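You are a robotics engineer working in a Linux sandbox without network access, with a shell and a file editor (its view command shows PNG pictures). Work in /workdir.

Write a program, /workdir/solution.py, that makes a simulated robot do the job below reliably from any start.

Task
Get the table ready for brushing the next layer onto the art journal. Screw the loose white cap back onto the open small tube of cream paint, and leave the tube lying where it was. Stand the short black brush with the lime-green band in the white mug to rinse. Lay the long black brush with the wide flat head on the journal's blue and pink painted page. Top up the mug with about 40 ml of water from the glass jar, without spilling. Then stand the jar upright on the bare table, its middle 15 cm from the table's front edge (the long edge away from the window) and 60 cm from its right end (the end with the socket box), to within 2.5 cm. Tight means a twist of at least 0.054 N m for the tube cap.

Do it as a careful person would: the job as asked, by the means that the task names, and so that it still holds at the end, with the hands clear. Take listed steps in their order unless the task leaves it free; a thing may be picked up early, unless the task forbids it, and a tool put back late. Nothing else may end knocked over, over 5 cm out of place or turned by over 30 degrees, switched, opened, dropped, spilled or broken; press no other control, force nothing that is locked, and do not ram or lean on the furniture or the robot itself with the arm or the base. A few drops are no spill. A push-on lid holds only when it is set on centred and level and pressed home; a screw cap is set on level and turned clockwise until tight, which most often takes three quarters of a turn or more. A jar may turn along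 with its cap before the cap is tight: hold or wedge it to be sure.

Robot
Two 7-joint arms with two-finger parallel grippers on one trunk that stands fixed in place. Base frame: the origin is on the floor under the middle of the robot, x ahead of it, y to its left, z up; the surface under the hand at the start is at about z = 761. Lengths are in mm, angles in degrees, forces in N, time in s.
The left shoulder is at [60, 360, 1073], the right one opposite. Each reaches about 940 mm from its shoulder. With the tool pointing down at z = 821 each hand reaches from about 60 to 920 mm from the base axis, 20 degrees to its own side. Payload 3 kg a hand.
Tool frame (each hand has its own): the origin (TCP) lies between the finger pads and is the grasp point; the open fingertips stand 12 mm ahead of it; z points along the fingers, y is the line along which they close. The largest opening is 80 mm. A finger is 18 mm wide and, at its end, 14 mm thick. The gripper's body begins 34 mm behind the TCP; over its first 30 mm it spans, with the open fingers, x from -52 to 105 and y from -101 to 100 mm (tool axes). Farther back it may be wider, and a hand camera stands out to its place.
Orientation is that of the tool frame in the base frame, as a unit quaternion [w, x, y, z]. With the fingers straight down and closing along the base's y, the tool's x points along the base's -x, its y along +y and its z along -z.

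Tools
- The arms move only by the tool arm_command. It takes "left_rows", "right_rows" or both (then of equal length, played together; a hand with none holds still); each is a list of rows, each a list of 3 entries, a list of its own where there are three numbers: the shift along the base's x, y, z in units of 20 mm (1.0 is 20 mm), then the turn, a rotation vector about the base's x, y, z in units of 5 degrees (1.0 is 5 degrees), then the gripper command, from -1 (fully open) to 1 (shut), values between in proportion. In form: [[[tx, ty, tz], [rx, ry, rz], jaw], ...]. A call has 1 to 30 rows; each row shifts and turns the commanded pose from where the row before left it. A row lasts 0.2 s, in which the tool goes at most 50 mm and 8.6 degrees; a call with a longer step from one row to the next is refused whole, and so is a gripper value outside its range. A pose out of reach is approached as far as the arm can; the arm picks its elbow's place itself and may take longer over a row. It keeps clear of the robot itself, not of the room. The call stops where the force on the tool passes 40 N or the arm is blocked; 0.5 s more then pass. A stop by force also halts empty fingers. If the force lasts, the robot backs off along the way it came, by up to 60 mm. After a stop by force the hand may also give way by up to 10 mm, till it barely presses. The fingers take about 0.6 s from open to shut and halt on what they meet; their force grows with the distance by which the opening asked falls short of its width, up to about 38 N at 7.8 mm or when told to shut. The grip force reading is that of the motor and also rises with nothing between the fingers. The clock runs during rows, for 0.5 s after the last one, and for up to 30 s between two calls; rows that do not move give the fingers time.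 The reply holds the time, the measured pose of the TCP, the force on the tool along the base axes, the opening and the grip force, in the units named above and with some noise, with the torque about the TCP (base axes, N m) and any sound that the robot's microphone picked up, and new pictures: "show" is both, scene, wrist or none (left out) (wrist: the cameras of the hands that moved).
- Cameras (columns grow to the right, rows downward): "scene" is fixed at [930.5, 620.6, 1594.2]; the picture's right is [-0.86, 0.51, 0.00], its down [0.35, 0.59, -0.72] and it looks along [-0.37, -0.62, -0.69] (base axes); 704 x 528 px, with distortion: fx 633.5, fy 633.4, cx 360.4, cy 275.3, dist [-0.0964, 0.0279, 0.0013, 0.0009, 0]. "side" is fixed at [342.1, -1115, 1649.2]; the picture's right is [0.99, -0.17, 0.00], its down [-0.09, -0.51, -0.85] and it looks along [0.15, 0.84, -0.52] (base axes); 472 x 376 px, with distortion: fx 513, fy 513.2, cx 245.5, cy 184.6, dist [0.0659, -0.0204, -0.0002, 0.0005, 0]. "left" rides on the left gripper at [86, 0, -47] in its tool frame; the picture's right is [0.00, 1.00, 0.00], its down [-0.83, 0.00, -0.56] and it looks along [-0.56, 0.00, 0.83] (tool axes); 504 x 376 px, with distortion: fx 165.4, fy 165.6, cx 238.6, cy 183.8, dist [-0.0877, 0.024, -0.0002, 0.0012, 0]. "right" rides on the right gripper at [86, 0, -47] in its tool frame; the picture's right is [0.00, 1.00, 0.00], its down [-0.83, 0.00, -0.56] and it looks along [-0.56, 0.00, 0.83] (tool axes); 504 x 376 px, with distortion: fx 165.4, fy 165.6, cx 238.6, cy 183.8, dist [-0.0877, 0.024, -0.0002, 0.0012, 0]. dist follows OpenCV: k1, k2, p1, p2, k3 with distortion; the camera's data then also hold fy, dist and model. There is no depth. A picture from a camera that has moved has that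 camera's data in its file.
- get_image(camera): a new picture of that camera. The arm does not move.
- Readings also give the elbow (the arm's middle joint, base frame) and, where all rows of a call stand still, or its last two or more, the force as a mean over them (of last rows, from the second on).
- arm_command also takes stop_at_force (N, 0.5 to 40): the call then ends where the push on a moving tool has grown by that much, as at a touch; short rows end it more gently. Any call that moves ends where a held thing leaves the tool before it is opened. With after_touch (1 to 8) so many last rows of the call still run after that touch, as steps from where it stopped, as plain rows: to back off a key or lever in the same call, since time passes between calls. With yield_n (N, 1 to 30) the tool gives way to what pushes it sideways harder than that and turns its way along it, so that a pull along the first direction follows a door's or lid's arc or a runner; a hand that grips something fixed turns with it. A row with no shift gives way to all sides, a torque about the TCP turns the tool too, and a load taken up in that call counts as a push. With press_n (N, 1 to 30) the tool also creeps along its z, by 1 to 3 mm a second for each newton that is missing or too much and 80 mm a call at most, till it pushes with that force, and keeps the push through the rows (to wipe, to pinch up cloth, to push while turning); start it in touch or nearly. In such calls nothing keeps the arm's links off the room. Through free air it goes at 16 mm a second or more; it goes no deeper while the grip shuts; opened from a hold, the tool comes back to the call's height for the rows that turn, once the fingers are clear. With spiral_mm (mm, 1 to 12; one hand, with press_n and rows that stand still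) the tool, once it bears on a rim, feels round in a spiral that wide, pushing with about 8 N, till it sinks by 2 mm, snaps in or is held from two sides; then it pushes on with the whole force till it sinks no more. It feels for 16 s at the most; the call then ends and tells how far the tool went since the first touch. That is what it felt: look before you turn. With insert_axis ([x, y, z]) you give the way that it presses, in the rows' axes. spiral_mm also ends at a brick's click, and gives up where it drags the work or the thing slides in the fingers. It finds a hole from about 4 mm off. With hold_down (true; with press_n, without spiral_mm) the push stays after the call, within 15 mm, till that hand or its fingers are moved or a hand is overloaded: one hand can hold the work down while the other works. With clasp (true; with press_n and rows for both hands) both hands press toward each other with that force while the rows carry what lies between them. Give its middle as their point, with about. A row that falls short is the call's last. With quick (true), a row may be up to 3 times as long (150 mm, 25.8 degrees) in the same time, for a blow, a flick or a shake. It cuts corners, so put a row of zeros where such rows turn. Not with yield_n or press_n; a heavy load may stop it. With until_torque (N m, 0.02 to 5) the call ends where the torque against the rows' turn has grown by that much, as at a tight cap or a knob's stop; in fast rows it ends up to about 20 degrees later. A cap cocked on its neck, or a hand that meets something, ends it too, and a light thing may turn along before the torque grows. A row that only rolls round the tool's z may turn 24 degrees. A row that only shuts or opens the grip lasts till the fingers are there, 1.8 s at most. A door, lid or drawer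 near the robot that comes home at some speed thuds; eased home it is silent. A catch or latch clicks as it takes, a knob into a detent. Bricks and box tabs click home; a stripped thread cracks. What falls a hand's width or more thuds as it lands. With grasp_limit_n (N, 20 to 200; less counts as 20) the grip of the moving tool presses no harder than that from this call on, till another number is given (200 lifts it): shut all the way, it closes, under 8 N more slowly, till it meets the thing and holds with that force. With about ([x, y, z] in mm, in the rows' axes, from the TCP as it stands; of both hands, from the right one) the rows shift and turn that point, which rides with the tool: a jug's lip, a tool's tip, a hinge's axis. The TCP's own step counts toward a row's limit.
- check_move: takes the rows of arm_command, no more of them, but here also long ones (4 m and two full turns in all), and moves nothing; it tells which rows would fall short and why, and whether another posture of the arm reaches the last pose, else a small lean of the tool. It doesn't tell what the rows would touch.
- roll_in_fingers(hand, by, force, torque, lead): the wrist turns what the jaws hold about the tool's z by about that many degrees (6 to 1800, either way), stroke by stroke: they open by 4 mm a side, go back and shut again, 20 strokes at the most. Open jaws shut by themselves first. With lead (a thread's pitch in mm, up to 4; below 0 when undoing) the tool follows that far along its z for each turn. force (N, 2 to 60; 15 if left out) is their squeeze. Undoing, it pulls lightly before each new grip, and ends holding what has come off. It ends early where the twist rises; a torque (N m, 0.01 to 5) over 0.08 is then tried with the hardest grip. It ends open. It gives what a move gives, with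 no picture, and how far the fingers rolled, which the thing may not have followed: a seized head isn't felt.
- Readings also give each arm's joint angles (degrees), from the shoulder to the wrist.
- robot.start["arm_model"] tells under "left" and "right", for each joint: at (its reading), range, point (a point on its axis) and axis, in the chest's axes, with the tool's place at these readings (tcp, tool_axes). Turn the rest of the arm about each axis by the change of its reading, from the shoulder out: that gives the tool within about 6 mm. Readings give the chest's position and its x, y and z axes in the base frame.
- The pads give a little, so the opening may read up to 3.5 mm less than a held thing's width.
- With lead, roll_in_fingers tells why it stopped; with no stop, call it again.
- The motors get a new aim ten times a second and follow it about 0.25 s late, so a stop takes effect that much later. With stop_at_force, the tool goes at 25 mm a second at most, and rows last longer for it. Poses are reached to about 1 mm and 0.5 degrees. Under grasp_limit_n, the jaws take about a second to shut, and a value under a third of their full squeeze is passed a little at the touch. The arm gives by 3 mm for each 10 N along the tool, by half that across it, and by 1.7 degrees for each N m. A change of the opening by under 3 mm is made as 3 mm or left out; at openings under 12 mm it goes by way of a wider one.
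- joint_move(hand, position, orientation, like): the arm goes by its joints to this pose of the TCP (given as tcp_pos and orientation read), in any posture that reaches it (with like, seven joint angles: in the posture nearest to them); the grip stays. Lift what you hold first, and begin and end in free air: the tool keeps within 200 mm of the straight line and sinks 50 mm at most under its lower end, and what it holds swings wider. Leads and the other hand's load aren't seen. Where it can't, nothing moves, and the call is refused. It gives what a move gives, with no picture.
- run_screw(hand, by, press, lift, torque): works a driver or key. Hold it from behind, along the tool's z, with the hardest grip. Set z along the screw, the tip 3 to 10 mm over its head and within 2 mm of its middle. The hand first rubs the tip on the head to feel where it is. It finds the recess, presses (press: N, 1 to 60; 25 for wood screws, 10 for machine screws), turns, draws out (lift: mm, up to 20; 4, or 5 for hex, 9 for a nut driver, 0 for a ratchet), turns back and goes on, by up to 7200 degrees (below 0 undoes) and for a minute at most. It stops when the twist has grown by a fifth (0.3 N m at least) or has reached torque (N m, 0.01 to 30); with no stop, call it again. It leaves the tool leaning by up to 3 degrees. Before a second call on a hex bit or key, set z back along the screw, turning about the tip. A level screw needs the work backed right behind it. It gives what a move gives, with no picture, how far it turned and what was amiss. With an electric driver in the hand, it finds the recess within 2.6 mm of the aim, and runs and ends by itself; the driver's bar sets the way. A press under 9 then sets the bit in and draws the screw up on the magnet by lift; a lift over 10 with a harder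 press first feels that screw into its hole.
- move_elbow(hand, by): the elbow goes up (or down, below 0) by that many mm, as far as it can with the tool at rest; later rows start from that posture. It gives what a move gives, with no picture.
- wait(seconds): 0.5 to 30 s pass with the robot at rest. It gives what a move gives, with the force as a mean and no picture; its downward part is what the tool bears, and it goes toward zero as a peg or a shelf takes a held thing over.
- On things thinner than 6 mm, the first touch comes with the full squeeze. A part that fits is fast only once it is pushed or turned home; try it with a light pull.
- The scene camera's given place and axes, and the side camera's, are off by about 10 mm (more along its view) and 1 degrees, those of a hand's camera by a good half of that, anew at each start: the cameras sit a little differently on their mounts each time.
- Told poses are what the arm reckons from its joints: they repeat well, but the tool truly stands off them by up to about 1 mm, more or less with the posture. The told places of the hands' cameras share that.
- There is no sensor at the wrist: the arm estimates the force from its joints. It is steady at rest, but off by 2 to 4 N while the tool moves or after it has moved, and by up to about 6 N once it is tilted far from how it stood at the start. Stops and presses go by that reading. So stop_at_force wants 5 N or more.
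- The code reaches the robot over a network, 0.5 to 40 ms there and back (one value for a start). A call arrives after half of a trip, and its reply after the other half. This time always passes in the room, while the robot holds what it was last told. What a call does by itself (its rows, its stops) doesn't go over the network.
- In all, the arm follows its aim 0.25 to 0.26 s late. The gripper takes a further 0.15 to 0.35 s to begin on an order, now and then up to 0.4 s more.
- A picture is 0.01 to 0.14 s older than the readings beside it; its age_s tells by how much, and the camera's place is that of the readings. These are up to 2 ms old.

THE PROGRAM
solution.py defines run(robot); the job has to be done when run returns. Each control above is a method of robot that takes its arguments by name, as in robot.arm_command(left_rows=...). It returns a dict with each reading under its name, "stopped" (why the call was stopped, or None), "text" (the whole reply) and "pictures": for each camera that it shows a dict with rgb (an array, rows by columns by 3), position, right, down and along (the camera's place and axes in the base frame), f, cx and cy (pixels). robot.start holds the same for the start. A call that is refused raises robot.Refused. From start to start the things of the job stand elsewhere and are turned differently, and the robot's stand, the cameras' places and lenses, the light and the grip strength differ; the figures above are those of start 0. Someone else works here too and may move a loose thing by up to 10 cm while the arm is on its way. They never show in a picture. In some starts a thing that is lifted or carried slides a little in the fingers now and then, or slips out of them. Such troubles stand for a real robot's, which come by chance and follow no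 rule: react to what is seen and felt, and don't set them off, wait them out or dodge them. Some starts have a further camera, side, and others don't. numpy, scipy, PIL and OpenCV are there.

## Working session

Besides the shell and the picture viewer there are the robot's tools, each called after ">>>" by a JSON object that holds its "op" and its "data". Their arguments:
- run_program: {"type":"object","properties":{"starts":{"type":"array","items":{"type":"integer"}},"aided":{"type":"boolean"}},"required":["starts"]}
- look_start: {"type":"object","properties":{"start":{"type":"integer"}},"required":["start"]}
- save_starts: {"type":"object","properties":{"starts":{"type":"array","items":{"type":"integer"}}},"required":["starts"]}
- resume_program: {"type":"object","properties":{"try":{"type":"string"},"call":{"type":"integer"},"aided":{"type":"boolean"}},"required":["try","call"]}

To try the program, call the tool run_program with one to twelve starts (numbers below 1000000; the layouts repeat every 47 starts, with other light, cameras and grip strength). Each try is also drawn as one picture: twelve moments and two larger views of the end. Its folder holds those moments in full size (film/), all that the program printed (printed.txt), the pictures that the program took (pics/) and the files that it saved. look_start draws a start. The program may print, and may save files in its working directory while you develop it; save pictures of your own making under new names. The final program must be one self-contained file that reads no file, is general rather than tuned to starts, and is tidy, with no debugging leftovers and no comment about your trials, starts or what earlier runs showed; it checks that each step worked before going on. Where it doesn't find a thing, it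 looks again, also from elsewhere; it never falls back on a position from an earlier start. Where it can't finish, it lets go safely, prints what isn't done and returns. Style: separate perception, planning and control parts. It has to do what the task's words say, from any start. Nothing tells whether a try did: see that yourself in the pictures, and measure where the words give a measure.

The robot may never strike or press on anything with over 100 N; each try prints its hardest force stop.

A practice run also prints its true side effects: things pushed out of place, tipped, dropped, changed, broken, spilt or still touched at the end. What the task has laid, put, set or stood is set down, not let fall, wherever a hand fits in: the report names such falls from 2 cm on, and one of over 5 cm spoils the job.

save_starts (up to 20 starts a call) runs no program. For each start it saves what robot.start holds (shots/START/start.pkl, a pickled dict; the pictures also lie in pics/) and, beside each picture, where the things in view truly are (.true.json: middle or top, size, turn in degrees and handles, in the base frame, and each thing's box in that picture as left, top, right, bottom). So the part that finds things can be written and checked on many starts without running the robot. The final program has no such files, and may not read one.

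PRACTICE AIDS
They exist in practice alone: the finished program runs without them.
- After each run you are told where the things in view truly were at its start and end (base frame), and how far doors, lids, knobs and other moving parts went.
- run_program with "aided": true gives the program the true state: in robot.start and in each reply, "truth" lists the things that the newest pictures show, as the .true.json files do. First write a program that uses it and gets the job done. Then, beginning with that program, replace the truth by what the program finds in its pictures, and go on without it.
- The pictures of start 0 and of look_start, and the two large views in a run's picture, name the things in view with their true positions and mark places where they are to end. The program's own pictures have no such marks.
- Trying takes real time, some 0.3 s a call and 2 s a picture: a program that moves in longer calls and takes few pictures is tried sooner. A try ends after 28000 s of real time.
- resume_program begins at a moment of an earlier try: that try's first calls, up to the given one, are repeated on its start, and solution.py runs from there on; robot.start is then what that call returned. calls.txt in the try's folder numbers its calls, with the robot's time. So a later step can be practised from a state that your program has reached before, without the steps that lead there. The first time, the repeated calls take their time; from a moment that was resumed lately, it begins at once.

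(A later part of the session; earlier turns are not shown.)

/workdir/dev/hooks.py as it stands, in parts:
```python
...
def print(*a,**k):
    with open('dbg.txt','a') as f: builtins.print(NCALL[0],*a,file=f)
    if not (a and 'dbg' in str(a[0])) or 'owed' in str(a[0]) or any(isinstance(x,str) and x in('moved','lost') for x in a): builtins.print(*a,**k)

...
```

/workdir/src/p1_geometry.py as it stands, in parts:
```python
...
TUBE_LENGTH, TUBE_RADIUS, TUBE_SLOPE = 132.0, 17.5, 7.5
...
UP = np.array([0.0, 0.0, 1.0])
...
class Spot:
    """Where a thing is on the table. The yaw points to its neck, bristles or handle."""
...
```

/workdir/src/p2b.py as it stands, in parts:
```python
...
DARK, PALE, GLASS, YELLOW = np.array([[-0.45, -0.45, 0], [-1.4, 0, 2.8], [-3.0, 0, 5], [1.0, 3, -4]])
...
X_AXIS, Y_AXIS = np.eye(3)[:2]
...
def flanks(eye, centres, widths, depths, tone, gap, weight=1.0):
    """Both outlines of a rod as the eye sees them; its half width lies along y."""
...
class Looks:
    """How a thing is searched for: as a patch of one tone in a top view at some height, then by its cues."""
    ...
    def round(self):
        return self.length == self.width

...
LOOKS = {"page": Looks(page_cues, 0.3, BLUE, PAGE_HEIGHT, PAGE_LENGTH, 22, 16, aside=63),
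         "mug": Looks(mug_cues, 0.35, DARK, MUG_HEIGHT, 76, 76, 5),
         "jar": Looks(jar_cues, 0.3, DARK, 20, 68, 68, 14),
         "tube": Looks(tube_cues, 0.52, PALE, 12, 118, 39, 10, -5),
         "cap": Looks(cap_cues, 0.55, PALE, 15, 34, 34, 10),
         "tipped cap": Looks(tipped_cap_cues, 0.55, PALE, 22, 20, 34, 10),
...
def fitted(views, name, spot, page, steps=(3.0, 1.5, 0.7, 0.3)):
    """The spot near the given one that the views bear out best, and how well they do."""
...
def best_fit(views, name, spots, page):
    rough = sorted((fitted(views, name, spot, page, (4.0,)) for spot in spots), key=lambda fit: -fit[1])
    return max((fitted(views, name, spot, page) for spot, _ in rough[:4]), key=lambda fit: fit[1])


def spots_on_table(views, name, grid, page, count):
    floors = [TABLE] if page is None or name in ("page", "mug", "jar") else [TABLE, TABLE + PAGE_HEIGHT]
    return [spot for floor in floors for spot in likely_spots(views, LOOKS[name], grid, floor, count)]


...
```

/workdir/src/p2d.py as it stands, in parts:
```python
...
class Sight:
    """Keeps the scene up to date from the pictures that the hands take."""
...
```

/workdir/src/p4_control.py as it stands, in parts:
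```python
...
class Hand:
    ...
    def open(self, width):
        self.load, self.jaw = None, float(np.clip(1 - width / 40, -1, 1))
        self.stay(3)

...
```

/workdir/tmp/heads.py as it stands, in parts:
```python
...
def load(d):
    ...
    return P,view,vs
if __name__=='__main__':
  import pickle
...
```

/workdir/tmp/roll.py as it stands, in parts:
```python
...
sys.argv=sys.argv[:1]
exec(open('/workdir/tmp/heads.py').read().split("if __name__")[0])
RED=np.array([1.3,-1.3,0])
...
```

```bash
cd /workdir; sed -n '/^def plan_long_brush_grip/,/^def plan_raking/p' src/p3_planning.py | head -70; cat > tmp/edge.py <<'E'
exec(open('/workdir/tmp/heads.py').read().split("if __name__")[0])
def edgewise_tube_cues(eye, gap):
    along = np.linspace(-61, 46, 14)
    heights, widths = np.interp(along, [-65, 50], [23, TUBE_RADIUS]), np.interp(along, [-53, 0, 50], [1, 11.5, TUBE_RADIUS])
    centres = np.outer(along, X_AXIS) + np.outer(heights, UP)
    return [flanks(eye, centres[part], widths[part], heights[part], PALE, gap) for part in (slice(7), slice(7, 14))]
LOOKS['edgewise tube']=Looks(edgewise_tube_cues, 0.52, PALE, 24, 112, 26, 10, -5)
def both(vs,page,tag):
    out=[]
    for n in ('tube','edgewise tube'):
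        s,sc=best_fit(vs,n,spots_on_table(vs,n,Sight.WORK_AREA,page,8),page); out.append((np.round([s.x,s.y,s.yaw],1),round(sc,2)))
    print(tag,*out,flush=True)
if __name__=='__main__':
    P,view,vs=load('runs/059_start46')
    page=best_fit(vs,'page',spots_on_table(vs,'page',Sight.WORK_AREA,None,8),None)[0]
    both(vs,page,'first')
    for a,b in ((112,154),(207,247),(297,337)):
        w=[view(p) for p in P if a<=p[0]<=b]; both(w,page,(a,len(w)))
    print('flat model at the true place',[fitted(w,'tube',Spot(440,78,y),page) for y in (-79,101)])
    for s in (154,158,159,161,165):
        P,view,vs=load(f'runs/059_start{s}')
        page=best_fit(vs,'page',spots_on_table(vs,'page',Sight.WORK_AREA,None,8),None)[0]
        both(vs,page,s)
E
time python tmp/edge.py
```

```text
def plan_long_brush_grip(arms, scene):
    return plan_brush_grip(arms, scene, "long brush", [110.0, 85, 135, 60, 160, 185], lambda reach: ((reach - 110) / 35) ** 2,
                           lambda arm, held: plan_laying_on_page(arm, scene, held), (0, 20, -20, 35, -35))


def jar_grips(yaw, pitch):
    """Tool poses on the jar's body with the camera on top, in the frame of the jar's base."""
    short = 4.0 + (90 - pitch) / 7
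    return pose(UP * JAR_GRIP_HEIGHT - np.asarray(short)[..., None] * heading(yaw), tool_axes(yaw, pitch, 180))


def tipped_jar(scene, direction, tilt, in_jar, aside, back=14.0, least=20.0):
    """Tool poses that hold the jar's lip over the mug, as low as hand and jar can go.

    The jar's x axis points the way that it tips; in_jar is the tool's pose in the jar's frame.
    """
    lean = turn([0, 1, 0], tilt)
    offset = np.stack(np.broadcast_arrays(-back, aside, 0.0), -1)
    tipped = pose(offset - lean @ JAR_LIP, lean)
    height = least
    for points in (carried(tipped, JAR_SHELL), carried(tipped @ in_jar, POURING_HAND)):
        over_mug = np.linalg.norm(points[..., :2], axis=-1) < MUG_RADIUS + 6
        height = np.maximum(height, 7 - np.where(over_mug, points[..., 2], np.inf).min(-1))
    return pose(scene.things["mug"].point(TABLE + MUG_HEIGHT + height), turn(UP, direction)) @ tipped @ in_jar


def pouring_options(arm, scene):
    """Ways to take the jar from the side and tip it over the mug by rolling the hand."""
    jar, mug = (scene.things[name].point(TABLE) for name in ("jar", "mug"))
    pitch, way, slant, oblique, aside = combinations(
        [76.0, 83, 90], [-1.0, 1], [0.0, -15, 15, -30, 30, -45, 45, -60, 60, -75, 75], [0.0, 15, 30], [0.0, 12])
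    direction = yaw_of(mug - arm.shoulder) + slant + way * (90 - oblique)
    in_jar, sideways = jar_grips(-way * (90 - oblique), pitch), way * aside
    tipped = {"leaning": tipped_jar(scene, direction, 0 * pitch + LEANING_TILT, in_jar, sideways, **LEANING)}
    for name, tilt in POURING_TILTS.items():
        tipped[name] = tipped_jar(scene, direction, 0 * pitch + tilt, in_jar, sideways)
    fall = carried(tipped["flowing"] @ np.linalg.inv(in_jar), JAR_LIP[None])[:, 0, 2] - TABLE - MUG_HEIGHT
    cost = np.abs(slant) / 90 + oblique / 60 + aside / 20 + (fall - 20) / 15
    index, swerve, lift = combinations(np.arange(len(cost)), [0.0, -20, 20, -40, 40, -60, 60, -85, 85], JAR_LIFTS)
    grips = shifted(jar_grips(yaw_of(jar - arm.shoulder) + swerve, pitch[index]), jar)
    forward, lifts = heading(yaw_of(grips[:, :3, 2])), lift[:, None] * UP
    near = shifted(grips, UP * 15 - 52 * forward)
    beside = pose(mug - 120 * heading(direction), turn(UP, direction)) @ in_jar
    poses = {"entry": overhead(arm, near, TABLE + TRAVEL_HEIGHT), "above": shifted(near, UP * 95 - 10 * forward),
             "near": near, "final": grips, "lifted": shifted(grips, lifts), "beside": shifted(beside[index], lifts)}
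    return Options(arm, poses | entries(tipped, index), cost[index] + np.abs(swerve) / 60 + lift / 100, 80, "peak",
                   carried(np.linalg.inv(in_jar), JAR_SHELL)[index], ("lifted", "beside", *tipped),
                   entries({"direction": direction, "aside": sideways, "held": in_jar}, index),
                   twists=(0.0, 180.0), drifts=(-10.0, 10.0))


def with_jar_setting(arms, scene, routes, last):
    return with_sequel(routes, lambda route: posture_kind(route, last),
                       lambda route: plan_jar_setting(arms[route.side], scene, route.poses[last], route.postures[last],
                                                      route.notes["held"], scene.jar_goal))


def pouring_routes(arms, scene, relief, **search):
    return [route for arm in arms.values() for route in feasible_routes(pouring_options(arm, scene), relief, **search)]


def plan_pouring(arms, scene):
    return with_jar_setting(arms, scene, pouring_routes(arms, scene, Relief(scene, ["jar"]), batches=8, size=120), "beside")


def plan_look_into_jar(arms, scene):
    """Brings a hand's camera straight over the jar's mouth."""
    eye, routes = scene.things["jar"].point(TABLE + JAR_HEIGHT + PEERING_HEIGHT), []
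    for arm in arms.values():
        swerve, pitch = combinations(np.arange(-180.0, 180, 30), [0.0, 15, 30])
first (array([428.8, 129.3,  -0.4]), 0.79) (array([ 711.8, -417.3, -170.2]), 0.52)
(112, 11) (array([439.6, 111.4, -64.4]), 0.77) (array([ 711.2, -417.3, -171.3]), 0.5)
(207, 11) (array([552.8, 543.7,  -1.7]), 0.53) (array([439.5,  78.6, -78.4]), 0.8)
(297, 11) (array([552.1, 528.2,  -2.1]), 0.52) (array([439.6,  78.8, -78.3]), 0.81)
flat model at the true place [(Spot(x=432.5, y=75.0, yaw=-67.05528664388287), 0.33974335085036433), (Spot(x=434.3, y=69.8, yaw=102.55378385120223), 0.1702378556721948)]
154 (array([479.8, 179.8,  -0.1]), 0.8) (array([ 762.9, -381.6,    5.6]), 0.49)
158 (array([429.4, 128.5,  -0.3]), 0.83) (array([ 709.6, -421.4, -168.2]), 0.51)
159 (array([478.2,  79.3,   0. ]), 0.81) (array([ 762. , -468.2, -170.7]), 0.52)
161 (array([428.9, 179.2,   0. ]), 0.76) (array([ 703.9, -381.8,    5.4]), 0.48)
165 (array([479. , 129.3,  -0.3]), 0.74) (array([ 771.5, -420.2, -168.5]), 0.56)
real	1m16.946s
user	1m16.157s
sys	0m0.996s
```

```bash
cd /workdir && wc -l src/*.py && cat build.sh && cat src/p4_control.py
```

```text
   192 src/p1_geometry.py
   160 src/p2a.py
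   285 src/p2b.py
    96 src/p2c.py
   168 src/p2d.py
   868 src/p3_planning.py
   678 src/p4_control.py
  2447 total
#!/bin/bash
cd /workdir
PARTS="src/p1_geometry.py src/p2a.py src/p2b.py src/p2c.py src/p2d.py src/p3_planning.py src/p4_control.py"
case $1 in
 dev) cat $PARTS dev/hooks.py $2 > solution.py;;
 final) cat $PARTS > solution.py;;
esac
python -m py_compile solution.py && wc -l solution.py
# ======================================================================================
# Control
# ======================================================================================

SURVEY_HEIGHT = 245.0
SURVEY = {"left": [(410, 250, 0, -20, 0), (560, 110, -45, -12, 0), (650, 350, -20, -12, 0), (740, 110, 35, -10, 0),
                   (800, 200, 20, 25, 180)],
          "right": [(400, -190, 0, -22, 0), (400, -450, -80, -10, 0), (640, -330, -20, -12, 0), (570, -70, 45, -12, 0),
                    (760, -90, 70, -5, 0), (800, -260, 0, 25, 180)]}
SECOND_SURVEY = {"left": [(380, 420, -30, -15, 0), (400, 60, -20, -25, 0), (620, 230, 40, -20, 0), (760, 300, -40, 0, 0),
                          (790, 50, -15, 20, 180)],
                 "right": [(380, -330, 30, -15, 0), (520, -520, -20, -20, 0), (560, -200, -30, -20, 0), (740, -420, 40, 0, 0),
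                           (800, -130, 15, 20, 180)]}
ATTEMPTS, TRIES = 16, 5
GENTLE_GRIP, FULL_GRIP = 20, 200
POUR_TOLERANCE, LEAST_POUR = 5.0, 11.0


class Mishap(Exception):
    """Something went otherwise than planned; the step may be tried again."""


class Refusal(Mishap):
    """The robot did not accept a call, and nothing has moved."""


@dataclass
class Load:
    """What a hand holds: its width, where it sits in the hand, how it looked there and whether it has slid far."""
    name: str
    width: float
    held: np.ndarray = None
    first_view: View = None
    slid: bool = False


class Hand:
    """One arm with its gripper and camera."""

    def __init__(self, robot, readings, side):
        self.robot, self.readings, self.side = robot, readings, side
        chest = pose(readings["chest position"], np.transpose(readings["chest axes"]))
        self.arm = Arm(readings["arm_model"][side], chest, side)
        self.jaw = -1.0
        self.load = None
        self.parked = False

    def reading(self, name):
        return np.asarray(self.readings[f"{self.side}_{name}"], float)

    @property
    def pose(self):
        return pose(self.reading("tcp_pos"), Rotation.from_quat(np.roll(self.reading("orientation"), -1)).as_matrix())

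    @property
    def posture(self):
        return np.radians(self.reading("joint angles"))

    @property
    def width(self):
        return float(self.reading("grip_width"))

    def call(self, control, **arguments):
        try:
            reply = getattr(self.robot, control)(**arguments)
        except self.robot.Refused as refusal:
            raise Refusal(f"{control} was refused: {refusal}") from refusal
        self.readings.update(reply)
        if "left the tool" in (reply.get("stopped") or ""):
            self.readings.update(self.robot.wait(seconds=1.5))
            self.check_load()
            raise Mishap(reply["stopped"])
        self.check_load()
        return reply

    def check_load(self):
        """Notices a load that has left the fingers, or that they have caught again where it is narrower."""
        load = self.load
        if load and self.width < 0.6 * load.width - 1:
            self.load = None
            raise Mishap(f"the {load.name} slipped out of the fingers")
        if load and self.width < load.width - 6:
            self.load = replace(load, width=self.width, slid=True)
            raise Mishap(f"the {load.name} slid in the fingers")

    def command(self, rows, **options):
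        return self.call("arm_command", **{f"{self.side}_rows": rows}, **options)["stopped"]

    def stay(self, count, **options):
        return self.command([[[0, 0, 0], [0, 0, 0], self.jaw]] * count, **options)

    def rows_through(self, poses):
        poses = np.array([self.pose, *poses])
        return [[(shift / 20).tolist(), (spin / 5).tolist(), self.jaw] for shift, spin in zip(*difference(poses[:-1], poses[1:]))]

    def can_play(self, poses):
        return "every row is in reach" in self.call("check_move", **{f"{self.side}_rows": self.rows_through(poses)})["text"]

    def play(self, poses, **options):
        """Goes through the poses, one in each row; gives the reason if it was stopped."""
        self.parked, rows = False, self.rows_through(poses)
        for first in range(0, len(rows), 30):
            stopped = self.command(rows[first:first + 30], **options)
            if stopped:
                return stopped
        return None

    def glide(self, *goals, shift=45.0, spin=8.0):
        """Goes along straight lines through the goals, by at most this shift and spin in a row."""
        stopped = self.play(eased_steps([self.pose, *goals], shift, spin))
        miss, twist = map(np.linalg.norm, difference(self.pose, goals[-1]))
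        if stopped or miss > 12 or twist > 5:
            raise Mishap(stopped or f"the {self.side} hand fell short of its goal")

    def feel(self, goal, slow, force=6.0):
        """Goes to the goal, slowly for the last part, and stops at a touch. Gives the distance that was left."""
        shift = difference(self.pose, goal)[0]
        stages = [(shifted(goal, -unit(shift) * slow), 5.0)] if np.linalg.norm(shift) > slow + 3 else []
        for stage, step in stages + [(goal, 1.5)]:
            if self.play(eased_steps([self.pose, stage], step, 2.0), stop_at_force=force):
                break
        return float(difference(self.pose, goal)[0] @ unit(shift))

    def move_joints(self, goal, posture):
        self.parked = False
        stopped = self.call("joint_move", hand=self.side, position=goal[:3, 3].tolist(), like=np.degrees(posture).tolist(),
                            orientation=np.roll(Rotation.from_matrix(goal[:3, :3]).as_quat(), 1).tolist())["stopped"]
        if stopped:
            raise Mishap(stopped)

    def swing(self, goal, posture=None):
        """Goes by the joints to a pose at travel height; where there is no direct way, by a detour."""
        posture = self.arm.postures(goal[None])[0][0] if posture is None else posture
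        try:
            self.move_joints(goal, posture)
        except Refusal:
            stops = detour(self.posture, posture)
            for stop, its_posture in zip(self.arm.forward(stops)[0], stops):
                self.move_joints(stop, its_posture)
            self.move_joints(goal, posture)

    def open(self, width):
        self.load, self.jaw = None, float(np.clip(1 - width / 40, -1, 1))
        self.stay(3)

    def shut(self, limit=GENTLE_GRIP):
        self.jaw = 1.0
        if self.stay(3, grasp_limit_n=limit):
            self.stay(3)

    def let_go(self):
        """Lowers what is held till it rests on something, and opens."""
        self.feel(shifted(self.pose, UP * (TABLE + FINGER_TIP - self.pose[2, 3])), slow=10)
        self.open(80)

    def rise(self):
        """Goes up clear of all things, straight or else away from the shoulder, then to travel height."""
        for slant in (0.0, 0.4):
            here = self.pose
            if here[2, 3] < TABLE + TRAVEL_HEIGHT - 20:
                outward = heading(yaw_of(here[:3, 3] - self.arm.shoulder))
                clear = shifted(here, (UP + slant * outward) * max(0.0, TABLE + 220 - here[2, 3]))
                self.play(eased_steps([here, clear, overhead(self.arm, clear, TABLE + TRAVEL_HEIGHT)], 45.0, 8.0))
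            if self.pose[2, 3] > TABLE + TRAVEL_HEIGHT - 60:
                return
        raise Mishap(f"the {self.side} hand could not rise")

    def park(self):
        if not self.parked:
            self.rise()
            self.swing(parking_pose(self.arm))
            self.parked = True

    def picture(self, pause):
        self.call("wait", seconds=pause)
        return self.robot.get_image(camera=self.side)["pictures"][self.side]


class Job:
    """The steps of the task. Each checks its result, and can be begun anew after a mishap."""

    def __init__(self, robot):
        readings = dict(robot.start)
        self.hands = {side: Hand(robot, readings, side) for side in SIDES}
        self.arms = {side: hand.arm for side, hand in self.hands.items()}
        self.scene = Scene()
        self.sight = Sight(self.scene)
        self.tube_home = None
        self.first_volume = None
        self.swivel_allowed = 2.15
        self.rakes_left = 3

    def persist(self, step):
        """Tries a step until it is done; after a mishap all is put down and the table is surveyed again."""
        for attempt in range(ATTEMPTS):
            try:
                if attempt or not self.scene.things:
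                    self.put_all_down()
                    self.survey()
                step()
                return True
            except (Mishap, ValueError) as mishap:
                print(f"trouble: {mishap}")
        return False

    def finish(self):
        """Leaves both hands empty and clear of the table."""
        for remaining in range(TRIES, -1, -1):
            try:
                if remaining > 1:
                    self.put_all_down()
                for hand in self.hands.values():
                    if hand.load:
                        hand.let_go()
                    hand.park()
                return
            except (Mishap, ValueError) as mishap:
                print(f"trouble: {mishap}")

    def put_all_down(self):
        ways = {"cap": self.put_cap_down, "tipped cap": Hand.let_go, "tube": self.put_tube_home, "jar": self.put_jar_aside,
                "short brush": self.lay_brush_aside, "long brush": self.lay_brush_aside}
        for hand in (self.hands["right"], self.hands["left"]):
            if hand.load:
                ways[hand.load.name](hand)

    # ---- looking and getting there

    def look(self, hand, pause=0.5):
        picture = hand.picture(pause)
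        view = self.sight.view(hand.side, picture, hand.pose, hand.width)
        if hand.load and hand.load.name in BRUSH_LENGTH:
            view.blank(carried(hand.pose, brush_hull(hand.load.name, hand.load.held)))
        return view

    def survey(self):
        views = []
        for tour in (SURVEY, SECOND_SURVEY):
            for side, stops in tour.items():
                views += self.look_around(self.hands[side], stops)
            missing = self.sight.take_in(views)
            if not missing:
                return
        raise Mishap("not found: " + ", ".join(missing))

    def look_around(self, hand, stops):
        self.make_way_for(hand)
        views = []
        for x, y, yaw, pitch, roll in stops:
            goal = pose([x, y, TABLE + SURVEY_HEIGHT], tool_axes(yaw, pitch, roll))
            if not views or roll:
                hand.rise()
                hand.swing(overhead(hand.arm, goal, TABLE + TRAVEL_HEIGHT))
            if not views:
                hand.open(80)
            hand.glide(goal)
            views.append(self.look(hand))
        return views

    def make_way_for(self, hand):
        for other in self.hands.values():
            if other is not hand and not other.load:
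                other.park()

    def enter(self, route, name):
        """Brings the route's hand to the first pose of the route, in the planned posture."""
        if route is None:
            raise Mishap(f"there is no safe way for the {name}")
        hand = self.hands[route.side]
        self.make_way_for(hand)
        hand.rise()
        hand.swing(route.poses["entry"], route.postures["entry"])
        return hand

    def close_in(self, name, plan):
        """Comes down to just over a thing, looking on the way; plans anew if something has been moved.

        Gives the hand, the route and the shift and turn by which the thing was found off its planned place.
        """
        for _ in range(TRIES):
            planned, route = dict(self.scene.things), plan()
            hand, views = self.enter(route, name), []
            if not hand.load:
                hand.open(route.opening)
            for stage in [stage for stage in ("entry", "above", "near") if stage in route.poses]:
                if views:
                    hand.glide(route.poses[stage])
                views.append(self.look(hand))
                if not self.sight.follow(name, views) and stage != "entry":
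                    raise Mishap(f"the {name} is no longer where it was")
                if any(spot.differs(planned[other]) for other, spot in self.scene.things.items()):
                    break
            else:
                return hand, route, displacement(name, planned[name], self.scene.things[name])
        raise Mishap(f"the {name} could not be approached")

    def fetch(self, name, plan, least, most):
        """Takes a round thing or the tube, checks its width and lifts it; gives the hand and its route."""
        hand, route, correction = self.close_in(name, plan)
        near, final, lifted = (correction @ route.poses[stage] for stage in ("near", "final", "lifted"))
        hand.glide(near, between(near, final, 0.2), shift=15.0)
        if hand.feel(final, slow=6) > 3:
            hand.glide(near, shift=15.0)
            raise Mishap(f"the fingers met something on the way to the {name}")
        hand.shut()
        width = hand.width
        if not least < width < most:
            hand.open(route.opening)
            hand.glide(near, shift=15.0)
            raise Mishap(f"the fingers closed to {width:.0f} mm on the {name}")
        if name == "jar":
            hand.shut(FULL_GRIP)
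        spot, hand.load = self.scene.things.pop(name), Load(name, width, route.notes.get("held"))
        if name == "tube" and self.tube_home is None:
            self.tube_home = spot
        hand.glide(lifted, shift=10.0)
        return hand, route

    def confirm(self, name, expected, reach, views):
        """Checks that a thing that has been let go is seen where it should be."""
        self.scene.things[name] = expected
        if not self.sight.follow(name, views) or self.scene.things[name].distance(expected) > reach:
            raise Mishap(f"the {name} is not where it was put")

    # ---- the cap

    def cap_tube(self):
        scene, turner, holder = self.scene, self.hands["right"], self.hands["left"]
        if scene.capped:
            if scene.things["tube"].differs(self.tube_home, 12, 10):
                self.shift_tube_home()
            return
        if "tipped cap" in scene.things:
            self.lay_cap_flat()
        if scene.cap_upturned:
            self.turn_cap_over(turner, holder)
        if "cap" not in scene.things or scene.cap_upturned:
            raise Mishap("the cap does not lie with its hole down")
        if self.tube_home is not None and plan_tube_grip(holder.arm, scene) is None:
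< truncated lines 357-409 >
...fted(touching, -UP * 12), slow=19)
        turner.stay(5, press_n=6)

    def screw_on(self, turner, holder):
        cap, turner.load = turner.load, None
        reply = turner.call("roll_in_fingers", hand=turner.side, by=720, force=20, torque=CAP_TORQUE, lead=CAP_LEAD)
        if "torque" not in (reply["stopped"] or "") or reply["fingers rolled"] < 250:
            turner.call("roll_in_fingers", hand=turner.side, by=-720, force=20, lead=-CAP_LEAD)
            turner.shut()
            turner.load = cap
            turner.glide(shifted(turner.pose, UP * 30), shift=5.0)
            raise Mishap("the cap did not run down its thread")
        self.scene.capped = True
        turner.open(70)
        turner.glide(shifted(turner.pose, UP * 40))
        holder.check_load()

    def put_cap_down(self, hand):
        """Sets the cap on the bare table. The right hand may be over the left one, so only the left waits for room."""
        route = plan_cap_return(hand.arm, self.scene, hand.pose, hand.posture)
        if route is None:
            hand.rise()
            hand.swing(overhead(hand.arm, waiting_pose(self.scene), TABLE + TRAVEL_HEIGHT))
            raise Mishap("there is no safe way to put the cap down")
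        if hand.side == "left":
            self.make_way_for(hand)
        hand.glide(*(route.poses[stage] for stage in ("clear", "over", "near")), shift=25.0, spin=5.0)
        hand.feel(route.poses["final"], slow=10)
        hand.open(route.opening)
        hand.glide(route.poses["near"])

    def shift_tube_home(self):
        self.put_tube_home(self.fetch("tube", lambda: plan_tube_shift(self.arms, self.scene, self.tube_home), 30, 46)[0])

    def put_tube_home(self, hand):
        self.make_way_for(hand)
        route = plan_tube_return(hand.arm, self.scene, hand.pose, hand.posture, hand.load.held, self.tube_home)
        if route is None:
            route = plan_tube_laying(hand.arm, self.scene, hand.load.held, self.tube_home)
            self.enter(route, "tube")
        hand.glide(*(route.poses[stage] for stage in ("tipped", "turned", "above", "near") if stage in route.poses),
                   shift=20.0, spin=5.0)
        hand.feel(shifted(route.poses["final"], -UP * 0.5), slow=16)
        hand.open(66)
        hand.glide(route.poses["near"], shift=20.0)
        hand.glide(shifted(route.poses["near"], UP * 60))
        self.confirm("tube", self.tube_home, 12, [self.look(hand)])

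    # ---- the brushes

    def fetch_brush(self, name, plan):
        """Takes a lying brush. A slanting pinch may only turn it towards the fingers; then it is pinched again."""
        route = plan()
        if (route is None or abs(route.notes["skew"]) > 30) and self.rakes_left and plan_raking(self.arms, self.scene, name):
            self.rake_in(name)
        for _ in range(TRIES):
            hand, route, _ = self.close_in(name, plan)
            if self.pinch_brush(hand, name, route.notes):
                return hand
            hand.open(route.opening)
            hand.glide(route.poses["near"], route.poses["above"], shift=20.0)
            if not route.notes["skew"]:
                break
            self.sight.follow(name, [self.look(hand)])
        raise Mishap(f"the fingers did not get hold of the {name}")

    def pinch_brush(self, hand, name, pinch):
        """Pinches and lifts a brush. Until the brush has come up, the pinch is noted as a miss.

        The corners of the pads hold a thin end only if they get right down; other places are tried first if they do not.
        """
        (grip,), (held,), (to_journal,) = brush_grip(self.scene, name, pinch["shape"][None])
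        self.scene.missed_pinches.append((grip[:3, 3], pinch["skew"]))
        if self.reach_beside_brush(hand, grip, to_journal) > 0.5 and pinch["by corners"] and not pinch["misses"]:
            return False
        height = hand.pose[2, 3]
        hand.shut()
        if not 2.5 < hand.width < 20 or hand.pose[2, 3] - height > 1.5:
            return False
        hand.load = Load(name, hand.width, held, self.look(hand))
        del self.scene.things[name]
        hand.glide(shifted(hand.pose, UP * 40), shift=12.0)
        self.scene.missed_pinches.pop()
        return True

    def rake_in(self, name):
        """Draws a brush nearer that cannot be pinched squarely where it lies."""
        self.rakes_left -= 1
        hand, route, correction = self.close_in(name, lambda: plan_raking(self.arms, self.scene, name))
        final, drawn, lifted = (correction @ route.poses[stage] for stage in ("final", "drawn", "lifted"))
        hand.glide(shifted(final, UP * 20), shift=12.0)
        gap = hand.feel(shifted(final, -UP * 4), slow=20, force=5.0) - 4
        if gap > 3:
            raise Mishap(f"the fingers met something behind the {name}")
        hand.glide(shifted(final, UP * (gap + 1)), shifted(drawn, UP * (gap + 1)), shift=5.0)
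        hand.glide(lifted, shift=20.0)
        if not self.sight.follow(name, [self.look(hand)]):
            raise Mishap(f"the {name} is not seen where it was drawn to")

    @staticmethod
    def reach_beside_brush(hand, grip, to_journal):
        """Lowers the fingertips till they touch, feeling for the gap beside a close journal; gives how early they touch."""
        for remaining in range(TRIES if to_journal.any() else 0, -1, -1):
            hand.glide(shifted(grip, UP * 22), shifted(grip, UP * 16), shift=12.0)
            gap = hand.feel(shifted(grip, -UP * 4), slow=20, force=5.0) - 4
            if gap < 3 or not remaining:
                return gap
            grip = shifted(grip, to_journal * (-1.3 if gap > 7 else 0.9))
            hand.glide(shifted(hand.pose, UP * 10))

    def lay_brush(self, hand, route, correction):
        name = hand.load.name
        near, final = correction @ route.poses["near"], correction @ route.poses["final"]
        hand.glide(near)
        hand.feel(final, slow=14)
        hand.open(route.opening)
        hand.glide(near, shift=20.0)
        hand.glide(shifted(near, UP * 80))
        laid = correction @ frame_of(laid_spot(route))
        self.confirm(name, Spot(*laid[:2, 3], yaw_of(laid[:3, 0])), 30, [self.look(hand)])

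    def lay_brush_aside(self, hand, route=None):
        route = route or plan_laying_aside(hand.arm, self.scene, hand.load.name, hand.load.held)
        self.enter(route, hand.load.name).glide(route.poses["above"])
        self.lay_brush(hand, route, np.eye(4))

    def stand_short_brush(self):
        scene = self.scene
        if scene.standing_brush is not None:
            return
        sides = rate_leaning_sides(self.arms, scene)
        direct = plan_short_brush_grip(self.arms, scene, sides)
        if direct is None or direct.notes["misses"]:
            hand = self.fetch_brush("short brush", lambda: plan_any_brush_grip(self.arms, scene, "short brush"))
            self.lay_brush_aside(hand, plan_regrip(self.arms, hand.side, scene, hand.load.held, sides))
        hand = self.fetch_brush("short brush", lambda: plan_short_brush_grip(self.arms, scene, sides))
        _, route, correction = self.close_in("mug", lambda: plan_standing(hand.arm, scene, hand.load.held, sides))
        near, final, clear, away, aside = (correction @ route.poses[stage] for stage in ("near", "final", "clear", "away", "aside"))
        hand.glide(near)
        if band_has_shifted(hand.load.first_view, self.look(hand)):
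            raise Mishap("the short brush has swung in the fingers")
        if hand.feel(final, slow=8) > 8:
            hand.glide(near, shift=15.0)
            raise Mishap("the short brush did not go down into the mug")
        hand.open(route.opening)
        hand.glide(clear, shift=8.0)
        views = [self.look(hand)]
        hand.glide(away, aside)
        scene.standing_brush = find_standing_brush(views + [self.look(hand)], scene.things["mug"], 0.48)
        if scene.standing_brush is None:
            raise Mishap("the short brush is not seen in the mug")

    def lay_long_brush(self):
        scene = self.scene
        hand = self.fetch_brush("long brush", lambda: plan_long_brush_grip(self.arms, scene))
        _, route, correction = self.close_in("page", lambda: plan_laying_on_page(hand.arm, scene, hand.load.held))
        self.lay_brush(hand, route, correction)
        route = plan_head_touch(self.arms, scene)
        if route:
            hand = self.enter(route, "long brush")
            hand.open(0)
            hand.glide(route.poses["above"], route.poses["near"])
            hand.feel(route.poses["final"], slow=20, force=5.0)
            hand.glide(route.poses["above"], shift=20.0)
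            self.confirm("long brush", scene.things["long brush"], 25, [self.look(hand)])

    # ---- the water

    def pour_and_set_jar(self):
        """Pours and stands the jar in its place, then looks how much has run out; pours again if it was too little."""
        scene, lag, volume = self.scene, 0.0, self.water_in_jar()
        self.first_volume = self.first_volume or volume
        for _ in range(TRIES):
            owed = POUR_ML - (self.first_volume - volume)
            if owed < POUR_TOLERANCE:
                if scene.things["jar"].distance(scene.jar_goal) > 12:
                    self.put_jar_at(self.fetch_jar_by_neck(), scene.jar_goal)
                return
            tilts = pouring_tilts(volume, max(owed, LEAST_POUR))
            self.pour(tilts + lag)
            before, volume = volume, self.water_in_jar()
            lag += 0.4 * tilt_shortfall(before, tilts, before - volume)
        raise Mishap("too little water has run out")

    def water_in_jar(self):
        """How much the standing jar holds, from pictures taken straight down into it."""
        hand, route, correction = self.close_in("jar", lambda: plan_look_into_jar(self.arms, self.scene))
        levels = []
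        for step in (10, 5, 0):
            hand.glide(shifted(correction @ route.poses["final"], UP * step))
            view = self.look(hand, 1.0)
            levels.append(water_level(view, fitted([view], "jar", self.scene.things["jar"], None)[0]))
        hand.glide(route.poses["above"])
        if levels.count(None) > 1:
            raise Mishap("the water in the jar cannot be made out")
        return jar_volume(0.0, np.median([level for level in levels if level]))

    def fetch_jar_by_neck(self):
        return self.fetch("jar", lambda: plan_jar_fetching(self.arms, self.scene), 55, 68)[0]

    def pour(self, tilts):
        scene = self.scene
        if plan_pouring(self.arms, scene) is None:
            self.put_jar_aside(self.fetch_jar_by_neck())
        hand, route = self.fetch("jar", lambda: plan_pouring(self.arms, scene), 64, 76)
        mug = scene.things["mug"]
        self.check_jar_and_mug(hand, mug)
        beside = displacement("mug", mug, scene.things["mug"]) @ route.poses["beside"]
        hand.glide(beside, shift=18.0, spin=4.0)
        try:
            self.tip_jar(hand, route, mug, tilts)
        finally:
            if hand.load:
                hand.glide(beside, shift=18.0, spin=4.0)
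        self.put_jar_at(hand, scene.jar_goal)

    def check_jar(self, hand):
        """Looks where the jar sits between the pads; gives the view."""
        view = self.look(hand)
        hand.load.held = find_held_jar(view, hand.load.held)
        if hand.load.held[2, 3] > JAR_GRIP_HEIGHT + 8:
            raise Mishap("the jar has slid between the pads")
        return view

    def check_jar_and_mug(self, hand, planned_mug):
        view = self.check_jar(hand)
        if not self.sight.follow("mug", [view]) or self.scene.things["mug"].distance(planned_mug) > 20:
            raise Mishap("the mug has been moved")

    def tip_jar(self, hand, route, planned_mug, tilts):
        """Tips the jar to just short of its brim, checks the mug, the grip and the reach once more, and pours briskly."""
        def holding(tilts, **where):
            return tipped_jar(self.scene, route.notes["direction"], np.array(tilts), hand.load.held, route.notes["aside"], **where)

        seat = np.linalg.inv(hand.load.held)
        hand.glide(holding(LEANING_TILT, **LEANING), shift=12.0, spin=3.0)
        self.check_jar_and_mug(hand, planned_mug)
        try:
            hand.glide(*holding(np.linspace(LEANING_TILT, tilts[0], 3)[1:]), shift=10.0, spin=2.5)
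            self.check_jar(hand)
            if abs((np.linalg.inv(hand.load.held) - seat)[2, 3] + 0.35) > self.swivel_allowed:
                self.swivel_allowed += 0.3
                raise Mishap("the jar has swivelled between the pads")
            if not hand.can_play(holding(tilts[1:])) or hand.play(holding(tilts[1:])):
                raise Mishap("the arm could not make the pour")
        finally:
            if hand.load:
                hand.glide(*holding(np.linspace(tilts[0], LEANING_TILT, 3)[:2]), holding(LEANING_TILT, **LEANING), shift=12.0, spin=4.0)

    def put_jar_aside(self, hand):
        self.put_jar_at(hand, jar_waiting_spot(self.scene), self.scene.jar_goal)

    def put_jar_at(self, hand, *places):
        """Carries the jar to the first place that has a safe way to it; with none, or if it has slid, stands it down at once."""
        routes = (plan_jar_setting(hand.arm, self.scene, hand.pose, hand.posture, hand.load.held, place) for place in places)
        route = not hand.load.slid and next(filter(None, routes), None)
        if not route:
            self.scene.things["jar"] = Spot(*hand.pose[:2, 3])
            self.stand_jar(hand, shifted(hand.pose, UP * (TABLE + JAR_GRIP_HEIGHT - hand.pose[2, 3])))
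            raise Mishap("the jar had to be stood down on the way")
        hand.glide(*(route.poses[stage] for stage in ("level", "midway", "above")), shift=20.0, spin=4.0)
        base = route.poses["final"] @ np.linalg.inv(hand.load.held)
        final = base @ find_held_jar(self.look(hand), hand.load.held)
        hand.glide(shifted(final, UP * 20), shift=12.0, spin=4.0)
        self.stand_jar(hand, final)
        views = [self.look(hand)]
        hand.glide(route.poses["away"])
        self.confirm("jar", Spot(*base[:2, 3]), 12, views + [self.look(hand)])

    @staticmethod
    def stand_jar(hand, final):
        """Lowers the jar till it touches, making sure of an early touch with more force, and lets it go."""
        if hand.feel(shifted(final, -UP * 8), slow=18, force=5.0) > 14:
            hand.feel(shifted(final, -UP * 8), slow=18, force=8.0)
        hand.open(80)
        hand.glide(backed_off(hand.pose), shift=12.0)


def run(robot):
    job = Job(robot)
    steps = {"screw the cap onto the tube": job.cap_tube,
             "stand the short brush in the mug": job.stand_short_brush,
             "lay the long brush on the page": job.lay_long_brush,
             "top up the mug and stand the jar in its place": job.pour_and_set_jar}
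    undone = list(itertools.dropwhile(lambda task: job.persist(steps[task]), steps))
    job.finish()
    print("not done: " + "; ".join(undone) if undone else "all done")
```

```bash
cd /workdir && sed -n 352,412p src/p4_control.py; cat src/p1_geometry.py
```

```text
        hand.glide(route.poses["tipped"], spin=4.0)
        hand.feel(shifted(route.poses["laid"], -UP * 3), slow=15)
        hand.open(70)
        hand.glide(route.poses["away"], shift=15.0)
        self.survey()

    def turn_cap_over(self, giver, taker):
        """Passes an upturned cap from one hand to the other, which puts it down with its hole below."""
        _, offer = self.fetch("cap", lambda: plan_cap_offering(self.arms, self.scene), 30, 38)
        giver.glide(offer.poses["raised"], offer.poses["offered"], shift=25.0, spin=5.0)
        route = plan_cap_taking(taker.arm, self.scene, giver.pose)
        self.enter(route, "cap").open(route.opening)
        taker.glide(route.poses["above"], route.poses["near"], shift=25.0)
        if taker.feel(route.poses["final"], slow=12) < 3:
            taker.shut()
        giver.check_load()
        if not 30 < taker.width < 38:
            taker.open(route.opening)
            taker.glide(route.poses["near"], shift=15.0)
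            raise Mishap("the cap could not be passed to the other hand")
        taker.load = Load("cap", taker.width)
        giver.open(offer.opening)
        giver.glide(offer.poses["withdrawn"], shift=15.0)
        self.put_cap_down(taker)
        self.survey()

    def set_cap_on_neck(self, turner, holder):
        """Looks at the neck from three sides and lowers the cap onto it."""
        guess = carried(holder.pose, NECK_IN_HAND[None])[0]
        stops, views = neck_viewpoints(guess), []
        turner.glide(shifted(turner.pose, UP * (stops[0, 2, 3] + 25 - turner.pose[2, 3])), shifted(stops[0], UP * 25), shift=30.0)
        for stop in stops:
            turner.glide(stop)
            views.append(self.look(turner))
        holder.check_load()
        neck = find_neck(views, guess)
        if neck is None:
            raise Mishap("the tube's neck cannot be made out")
        touching = pose(neck + UP * (CAP_GRIP_HEIGHT - 1.5), CAPPING_AXES)
        turner.glide(shifted(touching, UP * 16), shifted(touching, UP * 7), shift=12.0)
        turner.feel(shifted(touching, -UP * 12), slow=19)
        turner.stay(5, press_n=6)

    def screw_on(self, turner, holder):
        cap, turner.load = turner.load, None
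        reply = turner.call("roll_in_fingers", hand=turner.side, by=720, force=20, torque=CAP_TORQUE, lead=CAP_LEAD)
        if "torque" not in (reply["stopped"] or "") or reply["fingers rolled"] < 250:
            turner.call("roll_in_fingers", hand=turner.side, by=-720, force=20, lead=-CAP_LEAD)
            turner.shut()
            turner.load = cap
            turner.glide(shifted(turner.pose, UP * 30), shift=5.0)
            raise Mishap("the cap did not run down its thread")
        self.scene.capped = True
        turner.open(70)
        turner.glide(shifted(turner.pose, UP * 40))
        holder.check_load()

    def put_cap_down(self, hand):
        """Sets the cap on the bare table. The right hand may be over the left one, so only the left waits for room."""
        route = plan_cap_return(hand.arm, self.scene, hand.pose, hand.posture)
        if route is None:
"""Gets the table ready for the next layer of the art journal.

The file has four parts: shared geometry, perception (pictures to measurements), planning
(measurements to tool routes) and control (routes to robot calls, with a check after each step).
Lengths are in mm, angles in degrees, volumes in ml; poses are 4x4 matrices in the base frame.
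"""
import copy
import itertools
from dataclasses import dataclass, field, replace

import cv2
import numpy as np
from scipy import ndimage
from scipy.optimize import brentq, least_squares
from scipy.spatial import cKDTree
from scipy.spatial.transform import Rotation

# ======================================================================================
# The job, the things and shared geometry
# ======================================================================================

POUR_ML = 40.0
JAR_FROM_FRONT, JAR_FROM_RIGHT = 150.0, 600.0
CAP_TORQUE, CAP_LEAD = 0.1, 3.0
TABLE = 761.0

CAP_RADIUS, CAP_HEIGHT = 18.0, 19.0
TUBE_LENGTH, TUBE_RADIUS, TUBE_SLOPE = 132.0, 17.5, 7.5
MUG_RADIUS, MUG_BORE, MUG_HEIGHT, MUG_FLOOR, MUG_HANDLE = 43.0, 39.0, 97.0, 7.0, 76.0
JAR_RADIUS, JAR_NECK, JAR_HEIGHT = 35.5, 31.5, 128.0
JAR_RINGS = ((29.3, 126.6, 1.5), (31.6, 118.8, 1.2), (31.1, 113.7, 1.4))
WATER_RADIUS = 32.9
JAR_BORE = ((4.0, 33.0), (94.0, 33.0), (111.0, 28.0), (128.0, 28.0))
PAGE_LENGTH, PAGE_WIDTH, PAGE_HEIGHT = 210.0, 148.0, 10.0
BRUSH_LENGTH = {"short brush": 174.0, "long brush": 230.0}
BRUSH_RADIUS = {"short brush": 3.5, "long brush": 5.0}

THINGS = ("page", "mug", "jar", "tube", "cap", "long brush", "short brush")
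SIDES = ("left", "right")
UP = np.array([0.0, 0.0, 1.0])
JAR_LIP = np.array([JAR_BORE[-1][1], 0.0, JAR_HEIGHT])
TOOL_DOWN = np.diag([-1.0, 1.0, -1.0])
CAMERA_ON_TOOL = np.array([86.0, 0.0, -47.0])


@dataclass(frozen=True)
class Spot:
    """Where a thing is on the table. The yaw points to its neck, bristles or handle."""
    x: float
    y: float
    yaw: float = 0.0

    @property
    def along(self):
        return heading(self.yaw)

    def point(self, z, ahead=0.0):
        return np.array([self.x, self.y, 0.0]) + np.multiply.outer(z, UP) + np.multiply.outer(ahead, self.along)

    def distance(self, other):
        return float(np.hypot(self.x - other.x, self.y - other.y))

    def differs(self, other, reach=10.0, angle=15.0):
        return self.distance(other) > reach or abs(wrap(self.yaw - other.yaw)) > angle


@dataclass
class Scene:
    """All that is known of the table."""
    things: dict = field(default_factory=dict)
    clutter: np.ndarray = None
    capped: bool = False
    cap_upturned: bool = False
    standing_brush: np.ndarray = None
    jar_goal: Spot = None
    missed_pinches: list = field(default_factory=list)


def unit(v):
    v = np.asarray(v, float)
    return v / np.maximum(np.linalg.norm(v, axis=-1, keepdims=True), 1e-9)


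def wrap(degrees):
    return (degrees + 180.0) % 360.0 - 180.0


def heading(yaw):
    a = np.radians(yaw)
    return np.stack([np.cos(a), np.sin(a), np.zeros_like(a)], -1)


def yaw_of(v):
    return np.degrees(np.arctan2(v[..., 1], v[..., 0]))


def rotation(vector):
    """Rotation matrices from rotation vectors in degrees."""
    vector = np.asarray(vector, float)
    return Rotation.from_rotvec(np.radians(vector).reshape(-1, 3)).as_matrix().reshape(vector.shape + (3,))


def rotation_vector(matrix):
    return np.degrees(Rotation.from_matrix(matrix.reshape(-1, 3, 3)).as_rotvec()).reshape(matrix.shape[:-1])


def turn(axis, degrees):
    return rotation(np.asarray(axis, float) * np.asarray(degrees, float)[..., None])


def tool_axes(yaw=0.0, pitch=0.0, roll=0.0):
    """Fingers down, then leant towards the yaw by the pitch. At roll 0 the camera trails."""
    return turn(UP, yaw) @ turn([0, -1, 0], pitch) @ TOOL_DOWN @ turn(UP, roll)


def pose(position, axes):
    position = np.asarray(position, float)
    result = np.zeros(np.broadcast_shapes(position.shape[:-1], axes.shape[:-2]) + (4, 4))
    result[..., :3, :3], result[..., :3, 3], result[..., 3, 3] = axes, position, 1.0
    return result


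def shifted(poses, offset):
    return pose(poses[..., :3, 3] + offset, poses[..., :3, :3])


def carried(poses, points):
    """Points given in the frame of the poses, in the base frame."""
    return points @ np.swapaxes(poses[..., :3, :3], -1, -2) + poses[..., None, :3, 3]


def difference(a, b):
    """The shift and the rotation vector that lead from pose a to pose b."""
    return b[..., :3, 3] - a[..., :3, 3], rotation_vector(b[..., :3, :3] @ np.swapaxes(a[..., :3, :3], -1, -2))


def between(a, b, share):
    shift, spin = difference(a, b)
    return pose(a[..., :3, 3] + shift * share, rotation(spin * share) @ a[..., :3, :3])


def frame_of(spot):
    return pose(spot.point(0.0), turn(UP, spot.yaw))


def displacement(name, planned, found):
    """The move that takes a thing from its planned to its found spot; the turn of a round thing does not matter."""
    if name in ("cap", "mug", "jar"):
        found = replace(found, yaw=planned.yaw)
    return frame_of(found) @ np.linalg.inv(frame_of(planned))


def on_page(page, points, margin=0.0):
    local = (points[..., :2] - [page.x, page.y]) @ turn(UP, page.yaw)[:2, :2]
    return (np.abs(local) < [PAGE_LENGTH / 2 + margin, PAGE_WIDTH / 2 + margin]).all(-1)


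def combinations(*choices):
    """One array for each list of choices; together they run through every combination."""
    return [grid.ravel() for grid in np.meshgrid(*map(np.asarray, choices), indexing="ij")]


def ring(radius, z, count=24):
    return heading(np.linspace(0, 360, count, endpoint=False)) * radius + UP * z


class Grid:
    """A square lattice over the table; rows run along x and columns along y."""

    def __init__(self, x0, x1, y0, y1, step):
        self.origin, self.step = np.array([x0, y0], float), step
        self.shape = (int((x1 - x0) / step) + 1, int((y1 - y0) / step) + 1)

    @classmethod
    def around(cls, spot, reach, step):
        return cls(spot.x - reach, spot.x + reach, spot.y - reach, spot.y + reach, step)

    def points(self, z):
        xy = np.moveaxis(np.indices(self.shape), 0, -1) * self.step + self.origin
        return np.dstack([xy, np.full(self.shape, float(z))])

    def place(self, row, column):
        return np.stack([row, column], -1) * self.step + self.origin

    def cells(self, points):
        index = np.rint((points[..., :2] - self.origin) / self.step).astype(np.int32)
        return index[..., 0].clip(0, self.shape[0] - 1), index[..., 1].clip(0, self.shape[1] - 1)


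CLUTTER_GRID = Grid(160, 1120, -720, 720, 4.0)
```

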